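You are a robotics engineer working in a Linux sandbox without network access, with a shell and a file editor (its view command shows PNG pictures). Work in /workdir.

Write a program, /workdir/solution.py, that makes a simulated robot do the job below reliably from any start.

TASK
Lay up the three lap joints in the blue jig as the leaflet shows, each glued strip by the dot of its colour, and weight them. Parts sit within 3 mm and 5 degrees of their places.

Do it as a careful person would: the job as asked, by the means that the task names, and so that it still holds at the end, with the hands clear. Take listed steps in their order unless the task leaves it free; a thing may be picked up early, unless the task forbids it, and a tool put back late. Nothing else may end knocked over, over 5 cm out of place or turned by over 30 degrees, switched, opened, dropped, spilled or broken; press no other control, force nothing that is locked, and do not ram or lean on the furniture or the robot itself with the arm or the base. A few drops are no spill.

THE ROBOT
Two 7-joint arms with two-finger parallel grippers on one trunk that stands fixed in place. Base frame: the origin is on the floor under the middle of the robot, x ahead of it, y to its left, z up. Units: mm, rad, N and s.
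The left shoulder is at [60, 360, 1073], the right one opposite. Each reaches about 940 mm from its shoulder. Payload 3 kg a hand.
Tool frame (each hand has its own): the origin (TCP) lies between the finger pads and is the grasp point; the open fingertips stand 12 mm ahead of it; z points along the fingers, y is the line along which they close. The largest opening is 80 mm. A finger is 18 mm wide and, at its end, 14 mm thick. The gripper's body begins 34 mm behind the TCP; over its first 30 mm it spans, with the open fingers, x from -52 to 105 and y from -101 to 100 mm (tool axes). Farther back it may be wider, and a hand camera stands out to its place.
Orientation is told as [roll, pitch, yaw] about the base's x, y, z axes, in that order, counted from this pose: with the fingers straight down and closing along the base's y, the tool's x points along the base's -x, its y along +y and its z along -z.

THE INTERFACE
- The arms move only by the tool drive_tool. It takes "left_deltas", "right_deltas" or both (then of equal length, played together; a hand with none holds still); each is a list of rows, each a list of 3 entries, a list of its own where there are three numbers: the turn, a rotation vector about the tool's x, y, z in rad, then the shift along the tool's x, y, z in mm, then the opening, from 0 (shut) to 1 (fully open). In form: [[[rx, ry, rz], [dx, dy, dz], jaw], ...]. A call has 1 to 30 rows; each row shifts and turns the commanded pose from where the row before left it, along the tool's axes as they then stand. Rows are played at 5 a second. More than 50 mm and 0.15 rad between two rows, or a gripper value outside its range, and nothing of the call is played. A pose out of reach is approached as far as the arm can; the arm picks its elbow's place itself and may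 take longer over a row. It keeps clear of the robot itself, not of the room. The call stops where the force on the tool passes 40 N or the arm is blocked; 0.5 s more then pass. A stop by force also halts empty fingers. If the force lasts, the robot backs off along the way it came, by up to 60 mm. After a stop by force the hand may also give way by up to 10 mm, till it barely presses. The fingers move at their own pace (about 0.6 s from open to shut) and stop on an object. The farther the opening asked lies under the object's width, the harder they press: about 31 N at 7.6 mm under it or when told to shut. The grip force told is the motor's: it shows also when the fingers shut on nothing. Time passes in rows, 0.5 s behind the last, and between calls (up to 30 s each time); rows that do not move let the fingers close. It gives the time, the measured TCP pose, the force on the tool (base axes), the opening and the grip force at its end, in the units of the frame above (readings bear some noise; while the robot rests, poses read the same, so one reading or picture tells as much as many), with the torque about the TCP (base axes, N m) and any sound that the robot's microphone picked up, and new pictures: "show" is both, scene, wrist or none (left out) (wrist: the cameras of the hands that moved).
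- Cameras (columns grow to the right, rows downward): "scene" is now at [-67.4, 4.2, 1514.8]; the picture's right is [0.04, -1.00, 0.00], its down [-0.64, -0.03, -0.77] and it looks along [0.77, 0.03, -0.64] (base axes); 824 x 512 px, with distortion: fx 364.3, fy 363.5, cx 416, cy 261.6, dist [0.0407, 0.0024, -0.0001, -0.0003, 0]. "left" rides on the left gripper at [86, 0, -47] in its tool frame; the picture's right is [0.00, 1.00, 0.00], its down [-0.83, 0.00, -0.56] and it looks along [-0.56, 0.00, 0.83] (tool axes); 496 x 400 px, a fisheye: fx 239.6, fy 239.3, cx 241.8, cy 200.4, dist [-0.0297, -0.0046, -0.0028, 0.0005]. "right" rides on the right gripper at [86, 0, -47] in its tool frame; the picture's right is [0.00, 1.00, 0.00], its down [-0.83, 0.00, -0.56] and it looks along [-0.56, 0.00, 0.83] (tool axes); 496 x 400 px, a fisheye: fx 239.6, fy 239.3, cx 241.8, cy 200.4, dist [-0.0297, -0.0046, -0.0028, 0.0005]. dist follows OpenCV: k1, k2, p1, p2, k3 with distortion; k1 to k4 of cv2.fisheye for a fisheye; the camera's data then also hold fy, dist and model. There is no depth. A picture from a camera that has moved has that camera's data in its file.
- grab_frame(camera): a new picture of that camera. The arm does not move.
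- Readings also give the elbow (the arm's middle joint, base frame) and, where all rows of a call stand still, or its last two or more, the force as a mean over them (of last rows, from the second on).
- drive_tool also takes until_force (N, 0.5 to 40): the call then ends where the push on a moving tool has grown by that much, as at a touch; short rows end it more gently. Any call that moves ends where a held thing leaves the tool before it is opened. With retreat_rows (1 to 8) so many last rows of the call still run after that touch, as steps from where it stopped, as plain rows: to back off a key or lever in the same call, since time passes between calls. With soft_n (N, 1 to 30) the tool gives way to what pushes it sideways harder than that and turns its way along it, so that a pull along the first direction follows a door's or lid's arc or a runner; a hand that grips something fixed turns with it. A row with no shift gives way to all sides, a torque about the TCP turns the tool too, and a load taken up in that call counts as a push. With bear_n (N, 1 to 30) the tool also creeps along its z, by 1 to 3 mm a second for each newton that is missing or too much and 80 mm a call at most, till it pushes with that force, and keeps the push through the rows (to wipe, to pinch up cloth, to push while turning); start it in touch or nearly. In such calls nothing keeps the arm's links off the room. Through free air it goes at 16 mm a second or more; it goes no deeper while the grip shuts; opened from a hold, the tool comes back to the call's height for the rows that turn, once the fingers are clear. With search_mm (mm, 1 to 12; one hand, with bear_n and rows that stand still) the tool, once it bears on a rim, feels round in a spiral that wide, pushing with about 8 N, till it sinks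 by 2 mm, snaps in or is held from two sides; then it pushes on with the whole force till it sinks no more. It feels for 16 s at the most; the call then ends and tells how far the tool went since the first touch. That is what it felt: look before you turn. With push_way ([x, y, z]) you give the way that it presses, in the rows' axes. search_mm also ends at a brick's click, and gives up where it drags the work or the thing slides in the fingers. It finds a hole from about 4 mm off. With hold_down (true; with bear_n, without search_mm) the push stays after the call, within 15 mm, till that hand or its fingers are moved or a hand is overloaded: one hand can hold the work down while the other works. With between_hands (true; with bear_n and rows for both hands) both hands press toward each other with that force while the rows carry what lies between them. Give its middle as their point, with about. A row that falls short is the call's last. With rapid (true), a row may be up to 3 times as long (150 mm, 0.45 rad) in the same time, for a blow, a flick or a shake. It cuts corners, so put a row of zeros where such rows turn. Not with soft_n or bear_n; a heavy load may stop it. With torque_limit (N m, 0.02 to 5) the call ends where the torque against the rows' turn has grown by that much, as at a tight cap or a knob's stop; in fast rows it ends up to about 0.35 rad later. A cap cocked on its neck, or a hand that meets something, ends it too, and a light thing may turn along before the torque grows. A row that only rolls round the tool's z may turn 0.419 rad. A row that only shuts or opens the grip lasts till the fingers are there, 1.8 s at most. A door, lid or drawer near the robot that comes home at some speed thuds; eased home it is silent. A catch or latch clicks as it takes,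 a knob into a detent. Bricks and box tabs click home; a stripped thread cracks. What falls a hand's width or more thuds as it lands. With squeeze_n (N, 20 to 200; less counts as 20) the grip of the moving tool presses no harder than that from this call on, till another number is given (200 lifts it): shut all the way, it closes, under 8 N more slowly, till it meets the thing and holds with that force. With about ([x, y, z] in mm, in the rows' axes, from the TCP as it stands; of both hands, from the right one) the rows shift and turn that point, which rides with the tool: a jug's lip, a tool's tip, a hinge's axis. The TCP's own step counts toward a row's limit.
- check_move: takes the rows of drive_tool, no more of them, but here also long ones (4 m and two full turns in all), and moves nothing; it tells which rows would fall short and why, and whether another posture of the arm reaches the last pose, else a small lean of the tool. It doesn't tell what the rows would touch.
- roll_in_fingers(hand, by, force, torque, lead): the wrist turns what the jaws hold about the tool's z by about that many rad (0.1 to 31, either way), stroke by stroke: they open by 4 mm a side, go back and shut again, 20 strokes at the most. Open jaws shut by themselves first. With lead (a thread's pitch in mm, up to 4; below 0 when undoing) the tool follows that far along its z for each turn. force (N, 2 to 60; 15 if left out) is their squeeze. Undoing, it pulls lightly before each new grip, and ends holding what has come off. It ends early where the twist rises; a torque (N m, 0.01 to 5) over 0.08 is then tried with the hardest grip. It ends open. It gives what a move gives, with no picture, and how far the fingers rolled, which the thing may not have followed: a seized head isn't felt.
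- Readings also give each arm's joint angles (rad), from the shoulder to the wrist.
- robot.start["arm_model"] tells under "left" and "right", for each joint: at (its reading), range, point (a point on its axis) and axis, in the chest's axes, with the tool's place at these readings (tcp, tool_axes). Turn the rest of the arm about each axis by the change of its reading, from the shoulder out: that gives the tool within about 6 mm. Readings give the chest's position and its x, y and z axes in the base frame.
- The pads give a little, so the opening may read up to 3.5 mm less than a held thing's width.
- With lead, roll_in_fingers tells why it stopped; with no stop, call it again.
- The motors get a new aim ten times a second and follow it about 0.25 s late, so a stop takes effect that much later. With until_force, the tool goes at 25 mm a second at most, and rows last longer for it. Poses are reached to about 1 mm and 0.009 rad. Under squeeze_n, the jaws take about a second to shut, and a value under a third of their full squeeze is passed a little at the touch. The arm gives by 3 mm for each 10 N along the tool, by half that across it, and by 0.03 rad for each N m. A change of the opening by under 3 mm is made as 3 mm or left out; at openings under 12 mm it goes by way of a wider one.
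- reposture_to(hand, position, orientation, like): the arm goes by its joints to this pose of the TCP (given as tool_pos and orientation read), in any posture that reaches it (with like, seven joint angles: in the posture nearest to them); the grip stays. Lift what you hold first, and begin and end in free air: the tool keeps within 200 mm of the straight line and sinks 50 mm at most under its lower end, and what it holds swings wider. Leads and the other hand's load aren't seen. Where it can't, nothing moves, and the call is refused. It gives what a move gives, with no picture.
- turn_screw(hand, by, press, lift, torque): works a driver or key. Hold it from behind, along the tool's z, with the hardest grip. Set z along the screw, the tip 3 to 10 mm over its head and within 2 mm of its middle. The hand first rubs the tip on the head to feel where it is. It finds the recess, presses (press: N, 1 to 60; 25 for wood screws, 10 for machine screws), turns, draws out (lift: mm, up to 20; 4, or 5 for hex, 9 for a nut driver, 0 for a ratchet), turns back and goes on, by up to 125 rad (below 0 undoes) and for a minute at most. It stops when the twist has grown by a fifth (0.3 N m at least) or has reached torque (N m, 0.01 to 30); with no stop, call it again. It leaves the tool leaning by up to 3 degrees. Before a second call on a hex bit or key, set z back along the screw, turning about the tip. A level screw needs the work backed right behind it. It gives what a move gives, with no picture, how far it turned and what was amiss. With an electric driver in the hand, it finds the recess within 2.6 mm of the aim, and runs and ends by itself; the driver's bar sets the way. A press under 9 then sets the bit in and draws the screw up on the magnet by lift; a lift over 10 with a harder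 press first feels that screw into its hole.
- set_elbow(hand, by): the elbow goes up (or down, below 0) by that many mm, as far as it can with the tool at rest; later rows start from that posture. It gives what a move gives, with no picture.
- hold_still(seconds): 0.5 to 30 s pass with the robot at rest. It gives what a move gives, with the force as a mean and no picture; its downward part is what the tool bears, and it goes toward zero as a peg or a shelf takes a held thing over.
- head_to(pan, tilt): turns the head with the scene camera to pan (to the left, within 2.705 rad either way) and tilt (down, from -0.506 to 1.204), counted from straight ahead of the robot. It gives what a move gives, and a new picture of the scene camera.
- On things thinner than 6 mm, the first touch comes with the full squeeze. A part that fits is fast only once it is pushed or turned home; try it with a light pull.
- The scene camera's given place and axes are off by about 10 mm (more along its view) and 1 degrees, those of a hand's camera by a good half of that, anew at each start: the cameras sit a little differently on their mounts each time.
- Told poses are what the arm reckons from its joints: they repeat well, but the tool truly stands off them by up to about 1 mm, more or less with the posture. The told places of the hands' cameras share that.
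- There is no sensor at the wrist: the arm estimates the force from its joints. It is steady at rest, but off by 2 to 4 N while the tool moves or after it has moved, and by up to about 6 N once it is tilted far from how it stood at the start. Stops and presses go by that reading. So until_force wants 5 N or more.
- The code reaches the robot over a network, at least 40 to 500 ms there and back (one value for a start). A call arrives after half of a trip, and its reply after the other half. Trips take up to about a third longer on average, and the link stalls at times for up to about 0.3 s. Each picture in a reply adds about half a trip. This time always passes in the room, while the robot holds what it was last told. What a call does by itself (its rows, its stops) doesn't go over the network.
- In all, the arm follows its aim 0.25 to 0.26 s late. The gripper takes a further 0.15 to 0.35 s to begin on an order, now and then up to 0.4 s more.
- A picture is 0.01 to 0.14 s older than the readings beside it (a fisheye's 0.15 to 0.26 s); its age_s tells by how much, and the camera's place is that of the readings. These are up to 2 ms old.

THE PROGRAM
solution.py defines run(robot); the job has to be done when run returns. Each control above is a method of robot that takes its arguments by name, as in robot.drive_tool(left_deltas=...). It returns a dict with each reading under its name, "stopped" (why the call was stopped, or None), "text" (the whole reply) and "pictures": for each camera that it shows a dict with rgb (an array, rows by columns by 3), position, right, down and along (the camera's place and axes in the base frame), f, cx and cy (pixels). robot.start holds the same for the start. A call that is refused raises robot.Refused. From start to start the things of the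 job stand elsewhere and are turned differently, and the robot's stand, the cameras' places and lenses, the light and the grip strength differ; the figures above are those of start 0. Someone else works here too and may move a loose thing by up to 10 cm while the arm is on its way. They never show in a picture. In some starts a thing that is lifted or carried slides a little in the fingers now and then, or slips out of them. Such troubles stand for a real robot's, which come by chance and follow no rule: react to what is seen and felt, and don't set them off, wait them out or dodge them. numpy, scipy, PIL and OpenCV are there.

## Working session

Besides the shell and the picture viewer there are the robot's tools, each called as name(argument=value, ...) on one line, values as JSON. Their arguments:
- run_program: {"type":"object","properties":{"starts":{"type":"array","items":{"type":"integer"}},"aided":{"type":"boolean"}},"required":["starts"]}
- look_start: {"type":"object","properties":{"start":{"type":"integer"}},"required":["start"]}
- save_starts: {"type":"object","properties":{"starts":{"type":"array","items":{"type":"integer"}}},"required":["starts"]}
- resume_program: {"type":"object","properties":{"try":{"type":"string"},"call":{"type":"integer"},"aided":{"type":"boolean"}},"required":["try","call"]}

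Start 0 reads:
time_s: 0.0
left_tool_pos: [555.7, 250.9, 1091.0]
left_orientation: [0.0, 0.0, 0.0]
left_ft_force: [0.0, 0.0, 0.0]
left_wrist_torque: [0.0, 0.0, 0.0]
left_width: 80.1
left_grasp_force: 0.0
left_joint angles: [0.103, -0.134, 0.108, 2.173, 0.016, 1.103, 0.202]
left_elbow: [98.0, 347.0, 1396.8]
right_tool_pos: [525.1, -189.9, 1145.8]
right_orientation: [0.0, 0.0, 0.002]
right_ft_force: [0.0, 0.0, 0.0]
right_wrist_torque: [0.0, 0.0, 0.0]
right_width: 80.1
right_grasp_force: 0.2
right_joint angles: [0.229, -0.204, 0.112, 2.103, 0.024, 1.241, 0.33]
right_elbow: [74.0, -347.1, 1399.1]
chest position: [-0.2, -0.1, 1073.1]
chest axes: [[1.0, 0.0, 0.0], [0.0, 1.0, 0.0], [0.0, 0.0, 1.0]]
head pan, tilt: [0.044, 0.695]
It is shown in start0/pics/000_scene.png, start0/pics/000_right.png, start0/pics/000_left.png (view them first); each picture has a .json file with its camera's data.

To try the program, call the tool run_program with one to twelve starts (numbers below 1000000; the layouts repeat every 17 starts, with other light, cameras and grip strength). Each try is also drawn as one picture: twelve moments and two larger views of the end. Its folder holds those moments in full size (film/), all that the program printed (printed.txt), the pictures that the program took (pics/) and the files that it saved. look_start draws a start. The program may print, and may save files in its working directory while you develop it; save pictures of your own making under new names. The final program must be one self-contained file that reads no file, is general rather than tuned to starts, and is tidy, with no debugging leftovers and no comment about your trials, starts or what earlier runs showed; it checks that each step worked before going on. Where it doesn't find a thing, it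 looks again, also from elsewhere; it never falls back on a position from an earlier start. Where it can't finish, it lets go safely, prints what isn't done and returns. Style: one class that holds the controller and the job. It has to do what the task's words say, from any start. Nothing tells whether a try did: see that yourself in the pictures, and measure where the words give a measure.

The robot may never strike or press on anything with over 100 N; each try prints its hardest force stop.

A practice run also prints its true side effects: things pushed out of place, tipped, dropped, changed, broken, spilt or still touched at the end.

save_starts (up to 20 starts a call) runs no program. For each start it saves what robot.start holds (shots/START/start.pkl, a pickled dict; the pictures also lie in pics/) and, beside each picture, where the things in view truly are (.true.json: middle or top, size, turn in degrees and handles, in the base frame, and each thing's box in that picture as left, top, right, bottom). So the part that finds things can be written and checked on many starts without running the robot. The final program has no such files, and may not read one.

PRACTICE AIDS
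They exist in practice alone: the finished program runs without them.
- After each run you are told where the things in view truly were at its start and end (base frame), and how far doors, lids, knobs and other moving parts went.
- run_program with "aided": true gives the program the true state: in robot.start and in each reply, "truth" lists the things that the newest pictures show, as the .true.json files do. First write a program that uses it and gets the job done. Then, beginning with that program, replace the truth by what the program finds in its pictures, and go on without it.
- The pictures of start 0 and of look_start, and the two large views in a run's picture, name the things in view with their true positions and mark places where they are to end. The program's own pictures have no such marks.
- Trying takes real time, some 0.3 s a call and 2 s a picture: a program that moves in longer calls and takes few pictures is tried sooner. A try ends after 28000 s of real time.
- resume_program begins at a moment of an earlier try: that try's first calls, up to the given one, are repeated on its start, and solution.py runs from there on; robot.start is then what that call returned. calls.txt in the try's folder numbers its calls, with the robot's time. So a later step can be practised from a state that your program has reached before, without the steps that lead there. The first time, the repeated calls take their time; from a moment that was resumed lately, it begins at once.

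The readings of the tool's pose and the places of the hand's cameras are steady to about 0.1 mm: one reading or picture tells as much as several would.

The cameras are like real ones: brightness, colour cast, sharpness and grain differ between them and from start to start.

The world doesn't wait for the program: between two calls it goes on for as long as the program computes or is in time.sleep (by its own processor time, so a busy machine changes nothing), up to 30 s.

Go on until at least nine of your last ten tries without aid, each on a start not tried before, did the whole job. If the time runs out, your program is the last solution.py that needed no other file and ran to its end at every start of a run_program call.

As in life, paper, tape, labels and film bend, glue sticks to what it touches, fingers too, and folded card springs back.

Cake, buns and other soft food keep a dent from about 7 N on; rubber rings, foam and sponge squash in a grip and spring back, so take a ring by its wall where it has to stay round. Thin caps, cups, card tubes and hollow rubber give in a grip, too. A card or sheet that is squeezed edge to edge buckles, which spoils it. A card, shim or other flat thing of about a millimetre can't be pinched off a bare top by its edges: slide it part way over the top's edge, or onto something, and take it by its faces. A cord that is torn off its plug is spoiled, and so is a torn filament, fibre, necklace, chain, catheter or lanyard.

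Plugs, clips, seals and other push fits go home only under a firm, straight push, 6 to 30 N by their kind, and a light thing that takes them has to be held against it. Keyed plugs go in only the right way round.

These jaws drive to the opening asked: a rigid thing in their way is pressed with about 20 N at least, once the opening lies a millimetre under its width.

```bash
cd /workdir; ls -laR . | head -50; for f in start0/pics/*.json; do echo $f; cat $f; echo; done; nproc; python3 -c "import cv2, scipy, numpy; print(cv2.__version__, scipy.__version__, numpy.__version__)"
```

```text
.:
total 16
drwxr-xr-x  4 agent agent 4096 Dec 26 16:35 .
drwxr-xr-x 22 root  root  4096 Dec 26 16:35 ..
drwxr-xr-x  2 agent agent 4096 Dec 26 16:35 pics
drwxr-xr-x  3 agent agent 4096 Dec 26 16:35 start0

./pics:
total 8
drwxr-xr-x 2 agent agent 4096 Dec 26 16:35 .
drwxr-xr-x 4 agent agent 4096 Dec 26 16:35 ..

./start0:
total 12
drwxr-xr-x 3 agent agent 4096 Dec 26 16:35 .
drwxr-xr-x 4 agent agent 4096 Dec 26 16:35 ..
drwxr-xr-x 2 agent agent 4096 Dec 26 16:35 pics

./start0/pics:
total 1236
drwxr-xr-x 2 agent agent   4096 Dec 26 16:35 .
drwxr-xr-x 3 agent agent   4096 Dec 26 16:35 ..
-rw-r--r-- 1 agent agent    273 Jan  1  1970 000_left.json
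-rw-r--r-- 1 agent agent 323412 Jan  1  1970 000_left.png
-rw-r--r-- 1 agent agent    272 Jan  1  1970 000_right.json
-rw-r--r-- 1 agent agent 290240 Jan  1  1970 000_right.png
-rw-r--r-- 1 agent agent    271 Jan  1  1970 000_scene.json
-rw-r--r-- 1 agent agent 630101 Jan  1  1970 000_scene.png
start0/pics/000_left.json
{"position": [469.8, 251.7, 1138.3], "right": [0.0007, 1.0, -0.0005], "down": [0.8273, -0.0004, 0.5619], "along": [0.5619, -0.0008, -0.8273], "f": 239.6, "cx": 241.8, "cy": 200.4, "fy": 239.3, "dist": [-0.0297, -0.0046, -0.0028, 0.0005], "model": "fisheye", "age_s": 0.229}
start0/pics/000_right.json
{"position": [439.0, -190.3, 1193.1], "right": [-0.0011, 1.0, -0.0009], "down": [0.827, 0.0015, 0.5622], "along": [0.5622, -0.0001, -0.827], "f": 239.6, "cx": 241.8, "cy": 200.4, "fy": 239.3, "dist": [-0.0297, -0.0046, -0.0028, 0.0005], "model": "fisheye", "age_s": 0.232}
start0/pics/000_scene.json
{"position": [-67.4, 4.2, 1514.8], "right": [0.0434, -0.9991, 0.0], "down": [-0.64, -0.0278, -0.7679], "along": [0.7672, 0.0333, -0.6406], "f": 364.3, "cx": 416.0, "cy": 261.6, "fy": 363.5, "dist": [0.0407, 0.0024, -0.0001, -0.0003, 0], "model": "radial", "age_s": 0.018}
2
4.12.0 1.16.1 2.3.5
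```

View /workdir/start0/pics/000_scene.png

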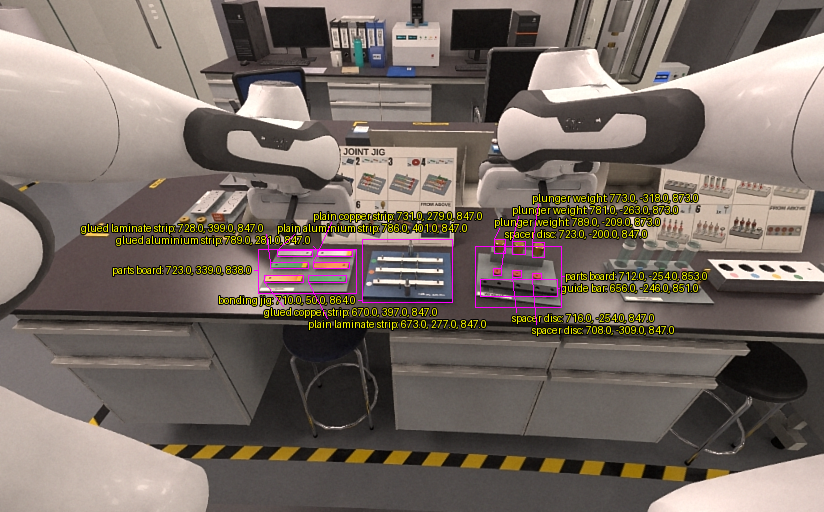

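View /workdir/start0/pics/000_right.png

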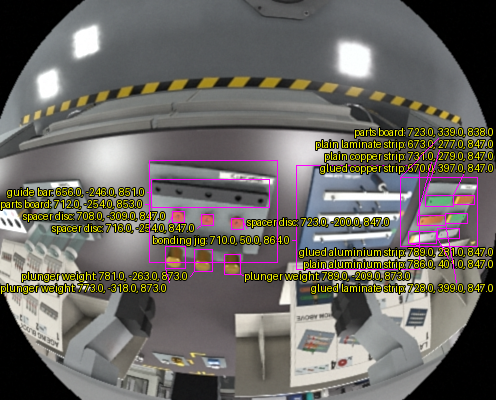

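View /workdir/start0/pics/000_left.png

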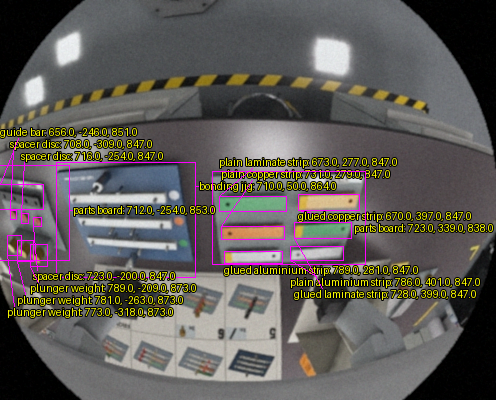

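save_starts(starts=[0,1,2,3,4,5,6,7,8,9,10,11,12,13,14,15,16])

```text
shots/0: start.pkl, pics/000_scene.true.json, pics/000_right.true.json, pics/000_left.true.json
shots/1: start.pkl, pics/000_scene.true.json, pics/000_right.true.json, pics/000_left.true.json
shots/2: start.pkl, pics/000_scene.true.json, pics/000_right.true.json, pics/000_left.true.json
shots/3: start.pkl, pics/000_scene.true.json, pics/000_right.true.json, pics/000_left.true.json
shots/4: start.pkl, pics/000_scene.true.json, pics/000_right.true.json, pics/000_left.true.json
shots/5: start.pkl, pics/000_scene.true.json, pics/000_right.true.json, pics/000_left.true.json
shots/6: start.pkl, pics/000_scene.true.json, pics/000_right.true.json, pics/000_left.true.json
shots/7: start.pkl, pics/000_scene.true.json, pics/000_right.true.json, pics/000_left.true.json
shots/8: start.pkl, pics/000_scene.true.json, pics/000_right.true.json, pics/000_left.true.json
shots/9: start.pkl, pics/000_scene.true.json, pics/000_right.true.json, pics/000_left.true.json
shots/10: start.pkl, pics/000_scene.true.json, pics/000_right.true.json, pics/000_left.true.json
shots/11: start.pkl, pics/000_scene.true.json, pics/000_right.true.json, pics/000_left.true.json
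shots/12: start.pkl, pics/000_scene.true.json, pics/000_right.true.json, pics/000_left.true.json
shots/13: start.pkl, pics/000_scene.true.json, pics/000_right.true.json, pics/000_left.true.json
shots/14: start.pkl, pics/000_scene.true.json, pics/000_right.true.json, pics/000_left.true.json
shots/15: start.pkl, pics/000_scene.true.json, pics/000_right.true.json, pics/000_left.true.json
shots/16: start.pkl, pics/000_scene.true.json, pics/000_right.true.json, pics/000_left.true.json
```

look_start(start=1)

```text
time_s: 0.0
left_tool_pos: [584.9, 296.3, 1180.5]
left_orientation: [0.0, 0.0, 0.0]
left_ft_force: [0.0, 0.0, 0.0]
left_wrist_torque: [0.0, 0.0, 0.0]
left_width: 80.0
left_grasp_force: 0.1
left_joint angles: [0.075, -0.108, 0.044, 1.911, 0.005, 1.337, 0.117]
left_elbow: [107.9, 353.0, 1395.9]
right_tool_pos: [547.1, -248.4, 1163.7]
right_orientation: [0.0, 0.0, 0.0]
right_ft_force: [0.0, 0.0, 0.0]
right_wrist_torque: [0.0, 0.0, 0.0]
right_width: 80.0
right_grasp_force: 0.1
right_joint angles: [0.105, -0.197, 0.112, 2.049, 0.023, 1.286, 0.208]
right_elbow: [78.0, -348.9, 1398.9]
chest position: [-0.0, -0.2, 1073.1]
chest axes: [[1.0, 0.0, 0.0], [0.0, 1.0, 0.0], [0.0, 0.0, 1.0]]
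head pan, tilt: [0.065, 0.712]
pictures: runs/002_start1/pics/000_scene.png, runs/002_start1/pics/000_right.png, runs/002_start1/pics/000_left.png
```

```bash
cd /workdir; ls -R shots/0; cat shots/0/pics/000_scene.true.json; echo; python3 -c "
import pickle
d=pickle.load(open('shots/0/start.pkl','rb'))
for k,v in d.items():
    if k=='pictures':
        for c,p in v.items(): print(c,{a:(b if a!='rgb' else b.shape) for a,b in p.items()})
    else: print(k,':',v)
"
```

```text
shots/0:
pics
start.pkl

shots/0/pics:
000_left.json
000_left.png
000_left.true.json
000_right.json
000_right.png
000_right.true.json
000_scene.json
000_scene.png
000_scene.true.json
{"time_s": 0.0, "things": [{"name": "bonding jig", "centre": [710.0, 50.0, 864.0], "size": [240.0, 200.0, 68.0], "yaw": -90.0, "tilt": 0, "foot_top_z": [830.0, 898.0], "box": [362, 239, 452, 302]}, {"name": "glued aluminium strip", "centre": [789.0, 281.0, 847.0], "size": [100.0, 25.0, 3.0], "yaw": -88.0, "tilt": 0, "foot_top_z": [846.0, 849.0], "box": [317, 250, 352, 256]}, {"name": "spacer disc", "centre": [723.0, -200.0, 847.0], "size": [24.0, 24.0, 3.0], "yaw": -98.0, "tilt": 0, "foot_top_z": [846.0, 849.0], "box": [493, 268, 501, 275]}, {"name": "plain aluminium strip", "centre": [786.0, 401.0, 847.0], "size": [100.0, 25.0, 2.0], "yaw": -88.0, "tilt": 0, "foot_top_z": [846.0, 848.0], "box": [277, 250, 312, 256]}, {"name": "plunger weight", "centre": [789.0, -209.0, 873.0], "size": [29.0, 29.0, 66.0], "yaw": -98.0, "tilt": 0, "foot_top_z": [840.0, 906.0], "box": [494, 239, 505, 253]}, {"name": "glued copper strip", "centre": [670.0, 397.0, 847.0], "size": [100.0, 25.0, 3.0], "yaw": -88.0, "tilt": 0, "foot_top_z": [846.0, 849.0], "box": [264, 275, 303, 282]}, {"name": "spacer disc", "centre": [716.0, -254.0, 847.0],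 "size": [24.0, 24.0, 3.0], "yaw": -98.0, "tilt": 0, "foot_top_z": [846.0, 849.0], "box": [512, 270, 521, 277]}, {"name": "plain copper strip", "centre": [731.0, 279.0, 847.0], "size": [100.0, 25.0, 2.0], "yaw": -88.0, "tilt": 0, "foot_top_z": [846.0, 848.0], "box": [313, 262, 349, 268]}, {"name": "plunger weight", "centre": [781.0, -263.0, 873.0], "size": [29.0, 29.0, 66.0], "yaw": -98.0, "tilt": 0, "foot_top_z": [840.0, 906.0], "box": [512, 241, 525, 254]}, {"name": "glued laminate strip", "centre": [728.0, 399.0, 847.0], "size": [100.0, 25.0, 3.0], "yaw": -88.0, "tilt": 0, "foot_top_z": [846.0, 849.0], "box": [270, 262, 308, 268]}, {"name": "spacer disc", "centre": [708.0, -309.0, 847.0], "size": [24.0, 24.0, 3.0], "yaw": -98.0, "tilt": 0, "foot_top_z": [846.0, 849.0], "box": [532, 273, 541, 279]}, {"name": "plain laminate strip", "centre": [673.0, 277.0, 847.0], "size": [100.0, 25.0, 2.0], "yaw": -88.0, "tilt": 0, "foot_top_z": [846.0, 848.0], "box": [308, 275, 346, 282]}, {"name": "plunger weight", "centre": [773.0, -318.0, 873.0], "size": [29.0, 29.0, 66.0], "yaw": -98.0, "tilt": 0, "foot_top_z": [840.0, 906.0], "box": [532, 242, 544, 257]}, {"name": "guide bar", "centre": [656.0, -246.0, 851.0], "size": [200.0, 26.0, 10.0], "yaw": -98.0, "tilt": 0, "foot_top_z": [846.0, 856.0], "box": [480, 279, 557, 296]}, {"name": "parts board", "centre": [723.0, 339.0, 838.0], "size": [240.0, 190.0, 16.0], "yaw": -88.0, "tilt": 0, "foot_top_z": [830.0, 846.0], "box": [258, 249, 356, 293]}, {"name": "parts board", "centre": [712.0, -254.0, 853.0], "size": [220.0, 190.0, 46.0], "yaw": -98.0, "tilt": 0, "foot_top_z": [830.0, 876.0], "box": [475, 246, 561, 307]}]}
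stopped : None
text : time_s: 0.0
left_tool_pos: [555.7, 250.9, 1091.0]
left_orientation: [0.0, 0.0, 0.0]
left_ft_force: [0.0, 0.0, 0.0]
left_wrist_torque: [0.0, 0.0, 0.0]
left_width: 80.1
left_grasp_force: 0.0
left_joint angles: [0.103, -0.134, 0.108, 2.173, 0.016, 1.103, 0.202]
left_elbow: [98.0, 347.0, 1396.8]
right_tool_pos: [525.1, -189.9, 1145.8]
right_orientation: [0.0, 0.0, 0.002]
right_ft_force: [0.0, 0.0, 0.0]
right_wrist_torque: [0.0, 0.0, 0.0]
right_width: 80.1
right_grasp_force: 0.2
right_joint angles: [0.229, -0.204, 0.112, 2.103, 0.024, 1.241, 0.33]
right_elbow: [74.0, -347.1, 1399.1]
chest position: [-0.2, -0.1, 1073.1]
chest axes: [[1.0, 0.0, 0.0], [0.0, 1.0, 0.0], [0.0, 0.0, 1.0]]
head pan, tilt: [0.044, 0.695]
time_s : 0.0
left_tool_pos : [555.7, 250.9, 1091.0]
left_orientation : [0.0, 0.0, 0.0]
left_ft_force : [0.0, 0.0, 0.0]
left_wrist_torque : [0.0, 0.0, 0.0]
left_width : 80.1
left_grasp_force : 0.0
left_joint angles : [0.103, -0.134, 0.108, 2.173, 0.016, 1.103, 0.202]
left_elbow : [98.0, 347.0, 1396.8]
right_tool_pos : [525.1, -189.9, 1145.8]
right_orientation : [0.0, 0.0, 0.002]
right_ft_force : [0.0, 0.0, 0.0]
right_wrist_torque : [0.0, 0.0, 0.0]
right_width : 80.1
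right_grasp_force : 0.2
right_joint angles : [0.229, -0.204, 0.112, 2.103, 0.024, 1.241, 0.33]
right_elbow : [74.0, -347.1, 1399.1]
chest position : [-0.2, -0.1, 1073.1]
chest axes : [[1.0, 0.0, 0.0], [0.0, 1.0, 0.0], [0.0, 0.0, 1.0]]
head pan, tilt : [0.044, 0.695]
scene {'position': array([ -67.4,    4.2, 1514.8]), 'right': array([ 0.0434, -0.9991,  0.    ]), 'down': array([-0.64  , -0.0278, -0.7679]), 'along': array([ 0.7672,  0.0333, -0.6406]), 'f': 364.3, 'cx': 416.0, 'cy': 261.6, 'fy': 363.5, 'dist': array([ 0.0407,  0.0024, -0.0001, -0.0003,  0.    ]), 'model': 'radial', 'age_s': 0.018, 'rgb': (512, 824, 3)}
right {'position': array([ 439. , -190.3, 1193.1]), 'right': array([-1.1e-03,  1.0e+00, -9.0e-04]), 'down': array([0.827 , 0.0015, 0.5622]), 'along': array([ 5.622e-01, -1.000e-04, -8.270e-01]), 'f': 239.6, 'cx': 241.8, 'cy': 200.4, 'fy': 239.3, 'dist': array([-0.0297, -0.0046, -0.0028,  0.0005]), 'model': 'fisheye', 'age_s': 0.232, 'rgb': (400, 496, 3)}
left {'position': array([ 469.8,  251.7, 1138.3]), 'right': array([ 7.e-04,  1.e+00, -5.e-04]), 'down': array([ 8.273e-01, -4.000e-04,  5.619e-01]), 'along': array([ 5.619e-01, -8.000e-04, -8.273e-01]), 'f': 239.6, 'cx': 241.8, 'cy': 200.4, 'fy': 239.3, 'dist': array([-0.0297, -0.0046, -0.0028,  0.0005]), 'model': 'fisheye', 'age_s': 0.229, 'rgb': (400, 496, 3)}
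arm_model : {'left': {'at': [0.1035, -0.13491, 0.10856, 2.17241, 0.01641, 1.1034, 0.20298], 'range': [[-2.86234, 2.86234], [-1.72788, 1.72788], [-2.86234, 2.86234], [0.10472, 3.03687], [-2.86234, 2.86234], [-0.57596, 3.12414], [-3.64774, 2.07694]], 'point': [[60.0, 360.0, 0.0], [60.0, 360.0, 0.0], [17.7, 364.4, 313.1], [97.6, 347.1, 324.2], [469.4, 268.9, 224.8], [469.4, 268.9, 224.8], [555.6, 251.1, 117.8]], 'axis': [[0.0, 0.0, -1.0], [0.1034, 0.9946, 0.0], [0.1339, -0.0139, -0.9909], [0.2096, 0.9777, 0.0146], [-0.8743, 0.1807, 0.4506], [0.2024, 0.9793, -0.0001], [0.0001, 0.0, 1.0]], 'slides': [False, False, False, False, False, False, False], 'tcp': [555.6, 251.1, 17.8], 'tool_axes': [[-1.0, 0.0007, 0.0001], [0.0007, 1.0, 0.0], [-0.0001, 0.0, -1.0]]}, 'right': {'at': [0.22864, -0.20438, 0.11257, 2.10382, 0.02356, 1.24075, 0.32987], 'range': [[-2.86234, 2.86234], [-1.72788, 1.72788], [-2.86234, 2.86234], [0.10472, 3.03687], [-2.86234, 2.86234], [-0.57596, 3.12414], [-3.64774, 2.07694]], 'point': [[60.0, -360.0, 0.0], [60.0, -360.0, 0.0], [-2.4, -374.5, 309.4], [73.6, -347.3, 326.1], [441.8, -218.7, 279.7], [441.8, -218.7, 279.7], [525.1, -190.1, 172.7]], 'axis': [[0.0, 0.0, 1.0], [-0.2267, 0.974, 0.0], [-0.1976, -0.046, 0.9792], [-0.3324, 0.9429, -0.0228], [0.8947, 0.3075, -0.324], [-0.3252, 0.9456, -0.0004], [0.0003, -0.0003, -1.0]], 'slides': [False, False, False, False, False, False, False], 'tcp': [525.1, -190.1, 72.7], 'tool_axes': [[-1.0, -0.0013, -0.0003], [-0.0013, 1.0, -0.0003], [0.0003, -0.0003, -1.0]]}}
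```

View /workdir/runs/002_start1/pics/000_scene.png

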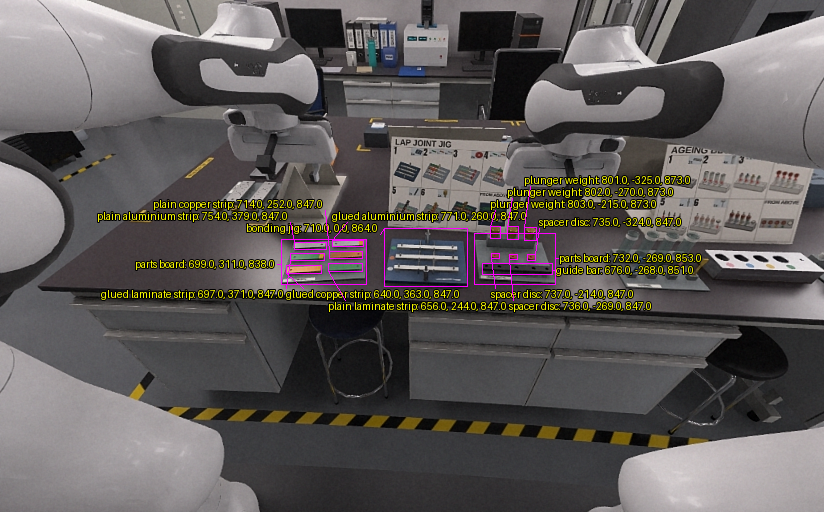

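```bash
cd /workdir; python3 -c "
import json,pickle
for s in range(17):
    d=pickle.load(open(f'shots/{s}/start.pkl','rb'))
    T={}
    for c in ['scene','left','right']:
        for t in json.load(open(f'shots/{s}/pics/000_{c}.true.json'))['things']:
            T[(t['name'],tuple(t['centre']))]=t
    print('---',s,d['left_tool_pos'],d['right_tool_pos'],d['head pan, tilt'],d['chest position'])
    for k in sorted(T): 
        t=T[k]
        if 'disc' in k[0] or 'weight' in k[0]: continue
        print('   ',t['name'],t['centre'],t['yaw'],t['size'],t['foot_top_z'])
"
```

```text
--- 0 [555.7, 250.9, 1091.0] [525.1, -189.9, 1145.8] [0.044, 0.695] [-0.2, -0.1, 1073.1]
    bonding jig [710.0, 50.0, 864.0] -90.0 [240.0, 200.0, 68.0] [830.0, 898.0]
    glued aluminium strip [789.0, 281.0, 847.0] -88.0 [100.0, 25.0, 3.0] [846.0, 849.0]
    glued copper strip [670.0, 397.0, 847.0] -88.0 [100.0, 25.0, 3.0] [846.0, 849.0]
    glued laminate strip [728.0, 399.0, 847.0] -88.0 [100.0, 25.0, 3.0] [846.0, 849.0]
    guide bar [656.0, -246.0, 851.0] -98.0 [200.0, 26.0, 10.0] [846.0, 856.0]
    parts board [712.0, -254.0, 853.0] -98.0 [220.0, 190.0, 46.0] [830.0, 876.0]
    parts board [723.0, 339.0, 838.0] -88.0 [240.0, 190.0, 16.0] [830.0, 846.0]
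    plain aluminium strip [786.0, 401.0, 847.0] -88.0 [100.0, 25.0, 2.0] [846.0, 848.0]
    plain copper strip [731.0, 279.0, 847.0] -88.0 [100.0, 25.0, 2.0] [846.0, 848.0]
    plain laminate strip [673.0, 277.0, 847.0] -88.0 [100.0, 25.0, 2.0] [846.0, 848.0]
--- 1 [584.9, 296.3, 1180.5] [547.1, -248.4, 1163.7] [0.065, 0.712] [-0.0, -0.2, 1073.1]
    bonding jig [710.0, 0.0, 864.0] -90.0 [240.0, 200.0, 68.0] [830.0, 898.0]
    glued aluminium strip [771.0, 260.0, 847.0] -82.0 [100.0, 25.0, 3.0] [846.0, 849.0]
    glued copper strip [640.0, 363.0, 847.0] -82.0 [100.0, 25.0, 3.0] [846.0, 849.0]
    glued laminate strip [697.0, 371.0, 847.0] -82.0 [100.0, 25.0, 3.0] [846.0, 849.0]
    guide bar [676.0, -268.0, 851.0] -91.0 [200.0, 26.0, 10.0] [846.0, 856.0]
    parts board [699.0, 311.0, 838.0] -82.0 [240.0, 190.0, 16.0] [830.0, 846.0]
    parts board [732.0, -269.0, 853.0] -91.0 [220.0, 190.0, 46.0] [830.0, 876.0]
    plain aluminium strip [754.0, 379.0, 847.0] -82.0 [100.0, 25.0, 2.0] [846.0, 848.0]
    plain copper strip [714.0, 252.0, 847.0] -82.0 [100.0, 25.0, 2.0] [846.0, 848.0]
    plain laminate strip [656.0, 244.0, 847.0] -82.0 [100.0, 25.0, 2.0] [846.0, 848.0]
--- 2 [414.6, 584.7, 1150.3] [424.8, -336.2, 1126.7] [-0.185, 0.553] [-0.1, -0.1, 1073.2]
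    bonding jig [704.0, -164.0, 864.0] -172.0 [240.0, 200.0, 68.0] [830.0, 898.0]
    glued aluminium strip [763.0, 86.0, 847.0] -92.0 [100.0, 25.0, 3.0] [846.0, 849.0]
    glued copper strip [651.0, 209.0, 847.0] -92.0 [100.0, 25.0, 3.0] [846.0, 849.0]
    glued laminate strip [709.0, 207.0, 847.0] -92.0 [100.0, 25.0, 3.0] [846.0, 849.0]
    guide bar [647.0, -435.0, 851.0] -83.0 [200.0, 26.0, 10.0] [846.0, 856.0]
    parts board [702.0, -428.0, 853.0] -83.0 [220.0, 190.0, 46.0] [830.0, 876.0]
    plain aluminium strip [766.0, 206.0, 847.0] -92.0 [100.0, 25.0, 2.0] [846.0, 848.0]
    plain copper strip [705.0, 88.0, 847.0] -92.0 [100.0, 25.0, 2.0] [846.0, 848.0]
    plain laminate strip [647.0, 89.0, 847.0] -92.0 [100.0, 25.0, 2.0] [846.0, 848.0]
--- 3 [404.4, 68.2, 1107.0] [510.3, -296.2, 1165.0] [-0.051, 0.539] [0.0, 0.0, 1073.1]
    bonding jig [710.0, -150.0, 864.0] -90.0 [240.0, 200.0, 68.0] [830.0, 898.0]
    glued aluminium strip [764.0, 78.0, 847.0] -94.0 [100.0, 25.0, 3.0] [846.0, 849.0]
    glued copper strip [656.0, 205.0, 847.0] -94.0 [100.0, 25.0, 3.0] [846.0, 849.0]
    glued laminate strip [714.0, 202.0, 847.0] -94.0 [100.0, 25.0, 3.0] [846.0, 849.0]
    guide bar [669.0, -450.0, 851.0] -102.0 [200.0, 26.0, 10.0] [846.0, 856.0]
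    parts board [704.0, 142.0, 838.0] -94.0 [240.0, 190.0, 16.0] [830.0, 846.0]
    parts board [724.0, -462.0, 853.0] -102.0 [220.0, 190.0, 46.0] [830.0, 876.0]
    plain aluminium strip [772.0, 198.0, 847.0] -94.0 [100.0, 25.0, 2.0] [846.0, 848.0]
    plain copper strip [706.0, 82.0, 847.0] -94.0 [100.0, 25.0, 2.0] [846.0, 848.0]
    plain laminate strip [648.0, 86.0, 847.0] -94.0 [100.0, 25.0, 2.0] [846.0, 848.0]
--- 4 [660.5, 230.5, 1142.8] [456.1, -261.3, 1139.9] [-0.093, 0.658] [-0.1, -0.0, 1072.9]
    bonding jig [760.0, -100.0, 864.0] -90.0 [240.0, 200.0, 68.0] [830.0, 898.0]
    glued aluminium strip [786.0, 119.0, 847.0] -88.0 [100.0, 25.0, 3.0] [846.0, 849.0]
    glued copper strip [667.0, 235.0, 847.0] -88.0 [100.0, 25.0, 3.0] [846.0, 849.0]
    glued laminate strip [724.0, 237.0, 847.0] -88.0 [100.0, 25.0, 3.0] [846.0, 849.0]
    guide bar [704.0, -365.0, 851.0] -90.0 [200.0, 26.0, 10.0] [846.0, 856.0]
    parts board [720.0, 177.0, 838.0] -88.0 [240.0, 190.0, 16.0] [830.0, 846.0]
    plain aluminium strip [782.0, 239.0, 847.0] -88.0 [100.0, 25.0, 2.0] [846.0, 848.0]
    plain copper strip [728.0, 117.0, 847.0] -88.0 [100.0, 25.0, 2.0] [846.0, 848.0]
    plain laminate strip [670.0, 115.0, 847.0] -88.0 [100.0, 25.0, 2.0] [846.0, 848.0]
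--- 5 [547.1, 268.1, 1145.2] [587.3, -178.1, 1180.3] [0.017, 0.689] [-0.1, -0.1, 1073.0]
    bonding jig [760.0, 50.0, 864.0] -90.0 [240.0, 200.0, 68.0] [830.0, 898.0]
    glued aluminium strip [803.0, 268.0, 847.0] -87.0 [100.0, 25.0, 3.0] [846.0, 849.0]
    glued copper strip [680.0, 381.0, 847.0] -87.0 [100.0, 25.0, 3.0] [846.0, 849.0]
    glued laminate strip [738.0, 385.0, 847.0] -87.0 [100.0, 25.0, 3.0] [846.0, 849.0]
    guide bar [702.0, -197.0, 851.0] -91.0 [200.0, 26.0, 10.0] [846.0, 856.0]
    parts board [736.0, 324.0, 838.0] -87.0 [240.0, 190.0, 16.0] [830.0, 846.0]
    parts board [758.0, -198.0, 853.0] -91.0 [220.0, 190.0, 46.0] [830.0, 876.0]
    plain aluminium strip [796.0, 388.0, 847.0] -87.0 [100.0, 25.0, 2.0] [846.0, 848.0]
    plain copper strip [745.0, 265.0, 847.0] -87.0 [100.0, 25.0, 2.0] [846.0, 848.0]
    plain laminate strip [687.0, 261.0, 847.0] -87.0 [100.0, 25.0, 2.0] [846.0, 848.0]
--- 6 [545.7, 165.8, 1160.5] [616.9, -300.2, 1091.1] [-0.017, 0.707] [-0.0, -0.1, 1073.0]
    bonding jig [710.0, -50.0, 864.0] -90.0 [240.0, 200.0, 68.0] [830.0, 898.0]
    glued aluminium strip [743.0, 158.0, 847.0] -106.0 [100.0, 25.0, 3.0] [846.0, 849.0]
    glued copper strip [664.0, 305.0, 847.0] -106.0 [100.0, 25.0, 3.0] [846.0, 849.0]
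    glued laminate strip [720.0, 289.0, 847.0] -106.0 [100.0, 25.0, 3.0] [846.0, 849.0]
    guide bar [624.0, -362.0, 851.0] -89.0 [200.0, 26.0, 10.0] [846.0, 856.0]
    parts board [680.0, -361.0, 853.0] -89.0 [220.0, 190.0, 46.0] [830.0, 876.0]
    parts board [697.0, 233.0, 838.0] -106.0 [240.0, 190.0, 16.0] [830.0, 846.0]
    plain aluminium strip [775.0, 273.0, 847.0] -106.0 [100.0, 25.0, 2.0] [846.0, 848.0]
    plain copper strip [687.0, 174.0, 847.0] -106.0 [100.0, 25.0, 2.0] [846.0, 848.0]
    plain laminate strip [631.0, 189.0, 847.0] -106.0 [100.0, 25.0, 2.0] [846.0, 848.0]
--- 7 [525.6, 226.1, 1155.3] [644.5, -200.7, 1126.2] [0.026, 0.691] [0.2, 0.1, 1073.1]
    bonding jig [710.0, 0.0, 864.0] -90.0 [240.0, 200.0, 68.0] [830.0, 898.0]
    glued aluminium strip [767.0, 233.0, 847.0] -98.0 [100.0, 25.0, 3.0] [846.0, 849.0]
    glued copper strip [668.0, 367.0, 847.0] -98.0 [100.0, 25.0, 3.0] [846.0, 849.0]
    glued laminate strip [725.0, 359.0, 847.0] -98.0 [100.0, 25.0, 3.0] [846.0, 849.0]
    guide bar [626.0, -285.0, 851.0] -95.0 [200.0, 26.0, 10.0] [846.0, 856.0]
    parts board [682.0, -290.0, 853.0] -95.0 [220.0, 190.0, 46.0] [830.0, 876.0]
    parts board [711.0, 301.0, 838.0] -98.0 [240.0, 190.0, 16.0] [830.0, 846.0]
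    plain aluminium strip [783.0, 351.0, 847.0] -98.0 [100.0, 25.0, 2.0] [846.0, 848.0]
    plain copper strip [709.0, 241.0, 847.0] -98.0 [100.0, 25.0, 2.0] [846.0, 848.0]
    plain laminate strip [652.0, 248.0, 847.0] -98.0 [100.0, 25.0, 2.0] [846.0, 848.0]
--- 8 [486.1, 204.6, 1165.5] [599.0, -243.6, 1107.6] [-0.009, 0.709] [-0.1, -0.3, 1072.9]
    bonding jig [710.0, -50.0, 864.0] -90.0 [240.0, 200.0, 68.0] [830.0, 898.0]
    glued aluminium strip [752.0, 201.0, 847.0] -90.0 [100.0, 25.0, 3.0] [846.0, 849.0]
    glued copper strip [636.0, 321.0, 847.0] -90.0 [100.0, 25.0, 3.0] [846.0, 849.0]
    glued laminate strip [694.0, 321.0, 847.0] -90.0 [100.0, 25.0, 3.0] [846.0, 849.0]
    guide bar [637.0, -358.0, 851.0] -83.0 [200.0, 26.0, 10.0] [846.0, 856.0]
    parts board [688.0, 261.0, 838.0] -90.0 [240.0, 190.0, 16.0] [830.0, 846.0]
    parts board [693.0, -351.0, 853.0] -83.0 [220.0, 190.0, 46.0] [830.0, 876.0]
    plain aluminium strip [752.0, 321.0, 847.0] -90.0 [100.0, 25.0, 2.0] [846.0, 848.0]
    plain copper strip [694.0, 201.0, 847.0] -90.0 [100.0, 25.0, 2.0] [846.0, 848.0]
    plain laminate strip [636.0, 201.0, 847.0] -90.0 [100.0, 25.0, 2.0] [846.0, 848.0]
--- 9 [482.0, 195.9, 1109.4] [538.8, -287.9, 1152.8] [-0.12, 0.679] [0.2, 0.0, 1073.2]
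    bonding jig [710.0, -100.0, 864.0] -90.0 [240.0, 200.0, 68.0] [830.0, 898.0]
    glued aluminium strip [779.0, 161.0, 847.0] -83.0 [100.0, 25.0, 3.0] [846.0, 849.0]
    glued copper strip [648.0, 265.0, 847.0] -83.0 [100.0, 25.0, 3.0] [846.0, 849.0]
    glued laminate strip [705.0, 272.0, 847.0] -83.0 [100.0, 25.0, 3.0] [846.0, 849.0]
    guide bar [677.0, -394.0, 851.0] -93.0 [200.0, 26.0, 10.0] [846.0, 856.0]
    parts board [707.0, 212.0, 838.0] -83.0 [240.0, 190.0, 16.0] [830.0, 846.0]
    parts board [733.0, -397.0, 853.0] -93.0 [220.0, 190.0, 46.0] [830.0, 876.0]
    plain aluminium strip [763.0, 280.0, 847.0] -83.0 [100.0, 25.0, 2.0] [846.0, 848.0]
    plain copper strip [721.0, 153.0, 847.0] -83.0 [100.0, 25.0, 2.0] [846.0, 848.0]
    plain laminate strip [663.0, 146.0, 847.0] -83.0 [100.0, 25.0, 2.0] [846.0, 848.0]
--- 10 [597.2, 336.0, 1119.4] [564.0, -171.0, 1114.9] [0.08, 0.696] [-0.1, 0.1, 1073.0]
    bonding jig [760.0, 50.0, 864.0] -90.0 [240.0, 200.0, 68.0] [830.0, 898.0]
    glued aluminium strip [820.0, 298.0, 847.0] -94.0 [100.0, 25.0, 3.0] [846.0, 849.0]
    glued copper strip [713.0, 426.0, 847.0] -94.0 [100.0, 25.0, 3.0] [846.0, 849.0]
    glued laminate strip [771.0, 422.0, 847.0] -94.0 [100.0, 25.0, 3.0] [846.0, 849.0]
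    guide bar [710.0, -255.0, 851.0] -69.0 [200.0, 26.0, 10.0] [846.0, 856.0]
    parts board [760.0, 362.0, 838.0] -94.0 [240.0, 190.0, 16.0] [830.0, 846.0]
    parts board [762.0, -235.0, 853.0] -69.0 [220.0, 190.0, 46.0] [830.0, 876.0]
    plain aluminium strip [828.0, 417.0, 847.0] -94.0 [100.0, 25.0, 2.0] [846.0, 848.0]
    plain copper strip [762.0, 302.0, 847.0] -94.0 [100.0, 25.0, 2.0] [846.0, 848.0]
    plain laminate strip [704.0, 306.0, 847.0] -94.0 [100.0, 25.0, 2.0] [846.0, 848.0]
--- 11 [438.0, 301.7, 1080.5] [587.8, -131.9, 1093.0] [0.093, 0.696] [-0.2, -0.1, 1073.1]
    bonding jig [710.0, 50.0, 864.0] -90.0 [240.0, 200.0, 68.0] [830.0, 898.0]
    glued aluminium strip [745.0, 301.0, 847.0] -98.0 [100.0, 25.0, 3.0] [846.0, 849.0]
    glued copper strip [647.0, 436.0, 847.0] -98.0 [100.0, 25.0, 3.0] [846.0, 849.0]
    glued laminate strip [704.0, 428.0, 847.0] -98.0 [100.0, 25.0, 3.0] [846.0, 849.0]
    guide bar [638.0, -228.0, 851.0] -85.0 [200.0, 26.0, 10.0] [846.0, 856.0]
    parts board [690.0, 370.0, 838.0] -98.0 [240.0, 190.0, 16.0] [830.0, 846.0]
    parts board [693.0, -223.0, 853.0] -85.0 [220.0, 190.0, 46.0] [830.0, 876.0]
    plain aluminium strip [762.0, 420.0, 847.0] -98.0 [100.0, 25.0, 2.0] [846.0, 848.0]
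    plain copper strip [687.0, 309.0, 847.0] -98.0 [100.0, 25.0, 2.0] [846.0, 848.0]
    plain laminate strip [630.0, 317.0, 847.0] -98.0 [100.0, 25.0, 2.0] [846.0, 848.0]
--- 12 [538.1, 236.1, 1076.5] [552.3, -221.6, 1094.9] [-0.026, 0.677] [0.0, -0.0, 1073.0]
    bonding jig [760.0, 0.0, 864.0] -90.0 [240.0, 200.0, 68.0] [830.0, 898.0]
    glued aluminium strip [841.0, 219.0, 847.0] -88.0 [100.0, 25.0, 3.0] [846.0, 849.0]
    glued copper strip [721.0, 335.0, 847.0] -88.0 [100.0, 25.0, 3.0] [846.0, 849.0]
    glued laminate strip [779.0, 337.0, 847.0] -88.0 [100.0, 25.0, 3.0] [846.0, 849.0]
    guide bar [688.0, -306.0, 851.0] -92.0 [200.0, 26.0, 10.0] [846.0, 856.0]
    parts board [744.0, -308.0, 853.0] -92.0 [220.0, 190.0, 46.0] [830.0, 876.0]
    parts board [775.0, 277.0, 838.0] -88.0 [240.0, 190.0, 16.0] [830.0, 846.0]
    plain aluminium strip [837.0, 338.0, 847.0] -88.0 [100.0, 25.0, 2.0] [846.0, 848.0]
    plain copper strip [783.0, 217.0, 847.0] -88.0 [100.0, 25.0, 2.0] [846.0, 848.0]
    plain laminate strip [725.0, 215.0, 847.0] -88.0 [100.0, 25.0, 2.0] [846.0, 848.0]
--- 13 [567.3, 224.5, 1167.2] [496.1, -236.8, 1181.1] [-0.023, 0.661] [-0.1, -0.0, 1073.1]
    bonding jig [760.0, 0.0, 864.0] -90.0 [240.0, 200.0, 68.0] [830.0, 898.0]
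    glued aluminium strip [829.0, 232.0, 847.0] -88.0 [100.0, 25.0, 3.0] [846.0, 849.0]
    glued copper strip [709.0, 349.0, 847.0] -88.0 [100.0, 25.0, 3.0] [846.0, 849.0]
    glued laminate strip [767.0, 350.0, 847.0] -88.0 [100.0, 25.0, 3.0] [846.0, 849.0]
    guide bar [735.0, -285.0, 851.0] -95.0 [200.0, 26.0, 10.0] [846.0, 856.0]
    parts board [763.0, 290.0, 838.0] -88.0 [240.0, 190.0, 16.0] [830.0, 846.0]
    plain aluminium strip [825.0, 352.0, 847.0] -88.0 [100.0, 25.0, 2.0] [846.0, 848.0]
    plain copper strip [771.0, 230.0, 847.0] -88.0 [100.0, 25.0, 2.0] [846.0, 848.0]
    plain laminate strip [713.0, 229.0, 847.0] -88.0 [100.0, 25.0, 2.0] [846.0, 848.0]
--- 14 [493.9, 175.3, 1101.3] [456.0, -264.6, 1173.2] [-0.012, 0.7] [-0.2, -0.0, 1073.1]
    bonding jig [710.0, -50.0, 864.0] -90.0 [240.0, 200.0, 68.0] [830.0, 898.0]
    glued aluminium strip [741.0, 151.0, 847.0] -92.0 [100.0, 25.0, 3.0] [846.0, 849.0]
    glued copper strip [630.0, 276.0, 847.0] -92.0 [100.0, 25.0, 3.0] [846.0, 849.0]
    glued laminate strip [688.0, 273.0, 847.0] -92.0 [100.0, 25.0, 3.0] [846.0, 849.0]
    guide bar [664.0, -325.0, 851.0] -87.0 [200.0, 26.0, 10.0] [846.0, 856.0]
    parts board [680.0, 214.0, 838.0] -92.0 [240.0, 190.0, 16.0] [830.0, 846.0]
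    parts board [720.0, -322.0, 853.0] -87.0 [220.0, 190.0, 46.0] [830.0, 876.0]
    plain aluminium strip [746.0, 271.0, 847.0] -92.0 [100.0, 25.0, 2.0] [846.0, 848.0]
    plain copper strip [683.0, 154.0, 847.0] -92.0 [100.0, 25.0, 2.0] [846.0, 848.0]
    plain laminate strip [625.0, 156.0, 847.0] -92.0 [100.0, 25.0, 2.0] [846.0, 848.0]
--- 15 [643.1, 152.8, 1124.9] [527.5, -361.1, 1178.8] [-0.18, 0.682] [-0.2, 0.1, 1073.0]
    bonding jig [710.0, -100.0, 864.0] -90.0 [240.0, 200.0, 68.0] [830.0, 898.0]
    glued aluminium strip [746.0, 105.0, 847.0] -94.0 [100.0, 25.0, 3.0] [846.0, 849.0]
    glued copper strip [638.0, 232.0, 847.0] -94.0 [100.0, 25.0, 3.0] [846.0, 849.0]
    glued laminate strip [695.0, 228.0, 847.0] -94.0 [100.0, 25.0, 3.0] [846.0, 849.0]
    guide bar [667.0, -415.0, 851.0] -72.0 [200.0, 26.0, 10.0] [846.0, 856.0]
    parts board [686.0, 169.0, 838.0] -94.0 [240.0, 190.0, 16.0] [830.0, 846.0]
    parts board [720.0, -398.0, 853.0] -72.0 [220.0, 190.0, 46.0] [830.0, 876.0]
    plain aluminium strip [753.0, 225.0, 847.0] -94.0 [100.0, 25.0, 2.0] [846.0, 848.0]
    plain copper strip [688.0, 109.0, 847.0] -94.0 [100.0, 25.0, 2.0] [846.0, 848.0]
    plain laminate strip [630.0, 112.0, 847.0] -94.0 [100.0, 25.0, 2.0] [846.0, 848.0]
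--- 16 [546.7, 283.0, 1180.5] [567.4, -216.7, 1163.4] [0.054, 0.684] [-0.2, 0.2, 1073.0]
    bonding jig [760.0, 0.0, 864.0] -90.0 [240.0, 200.0, 68.0] [830.0, 898.0]
    glued aluminium strip [796.0, 226.0, 847.0] -87.0 [100.0, 25.0, 3.0] [846.0, 849.0]
    glued copper strip [673.0, 339.0, 847.0] -87.0 [100.0, 25.0, 3.0] [846.0, 849.0]
    glued laminate strip [731.0, 342.0, 847.0] -87.0 [100.0, 25.0, 3.0] [846.0, 849.0]
    guide bar [708.0, -273.0, 851.0] -87.0 [200.0, 26.0, 10.0] [846.0, 856.0]
    parts board [728.0, 282.0, 838.0] -87.0 [240.0, 190.0, 16.0] [830.0, 846.0]
    parts board [764.0, -270.0, 853.0] -87.0 [220.0, 190.0, 46.0] [830.0, 876.0]
    plain aluminium strip [788.0, 346.0, 847.0] -87.0 [100.0, 25.0, 2.0] [846.0, 848.0]
    plain copper strip [738.0, 223.0, 847.0] -87.0 [100.0, 25.0, 2.0] [846.0, 848.0]
    plain laminate strip [680.0, 219.0, 847.0] -87.0 [100.0, 25.0, 2.0] [846.0, 848.0]
```

```bash
cd /workdir; mkdir -p dev; python3 -c "
from PIL import Image
ims=[Image.open(f'shots/{s}/pics/000_scene.png').crop((150,100,700,330)) for s in range(17)]
W,H=ims[0].size
o=Image.new('RGB',(W*3,H*6))
for i,im in enumerate(ims): o.paste(im,((i%3)*W,(i//3)*H))
o.save('dev/all.png')
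"
```

```text
(no output)
```

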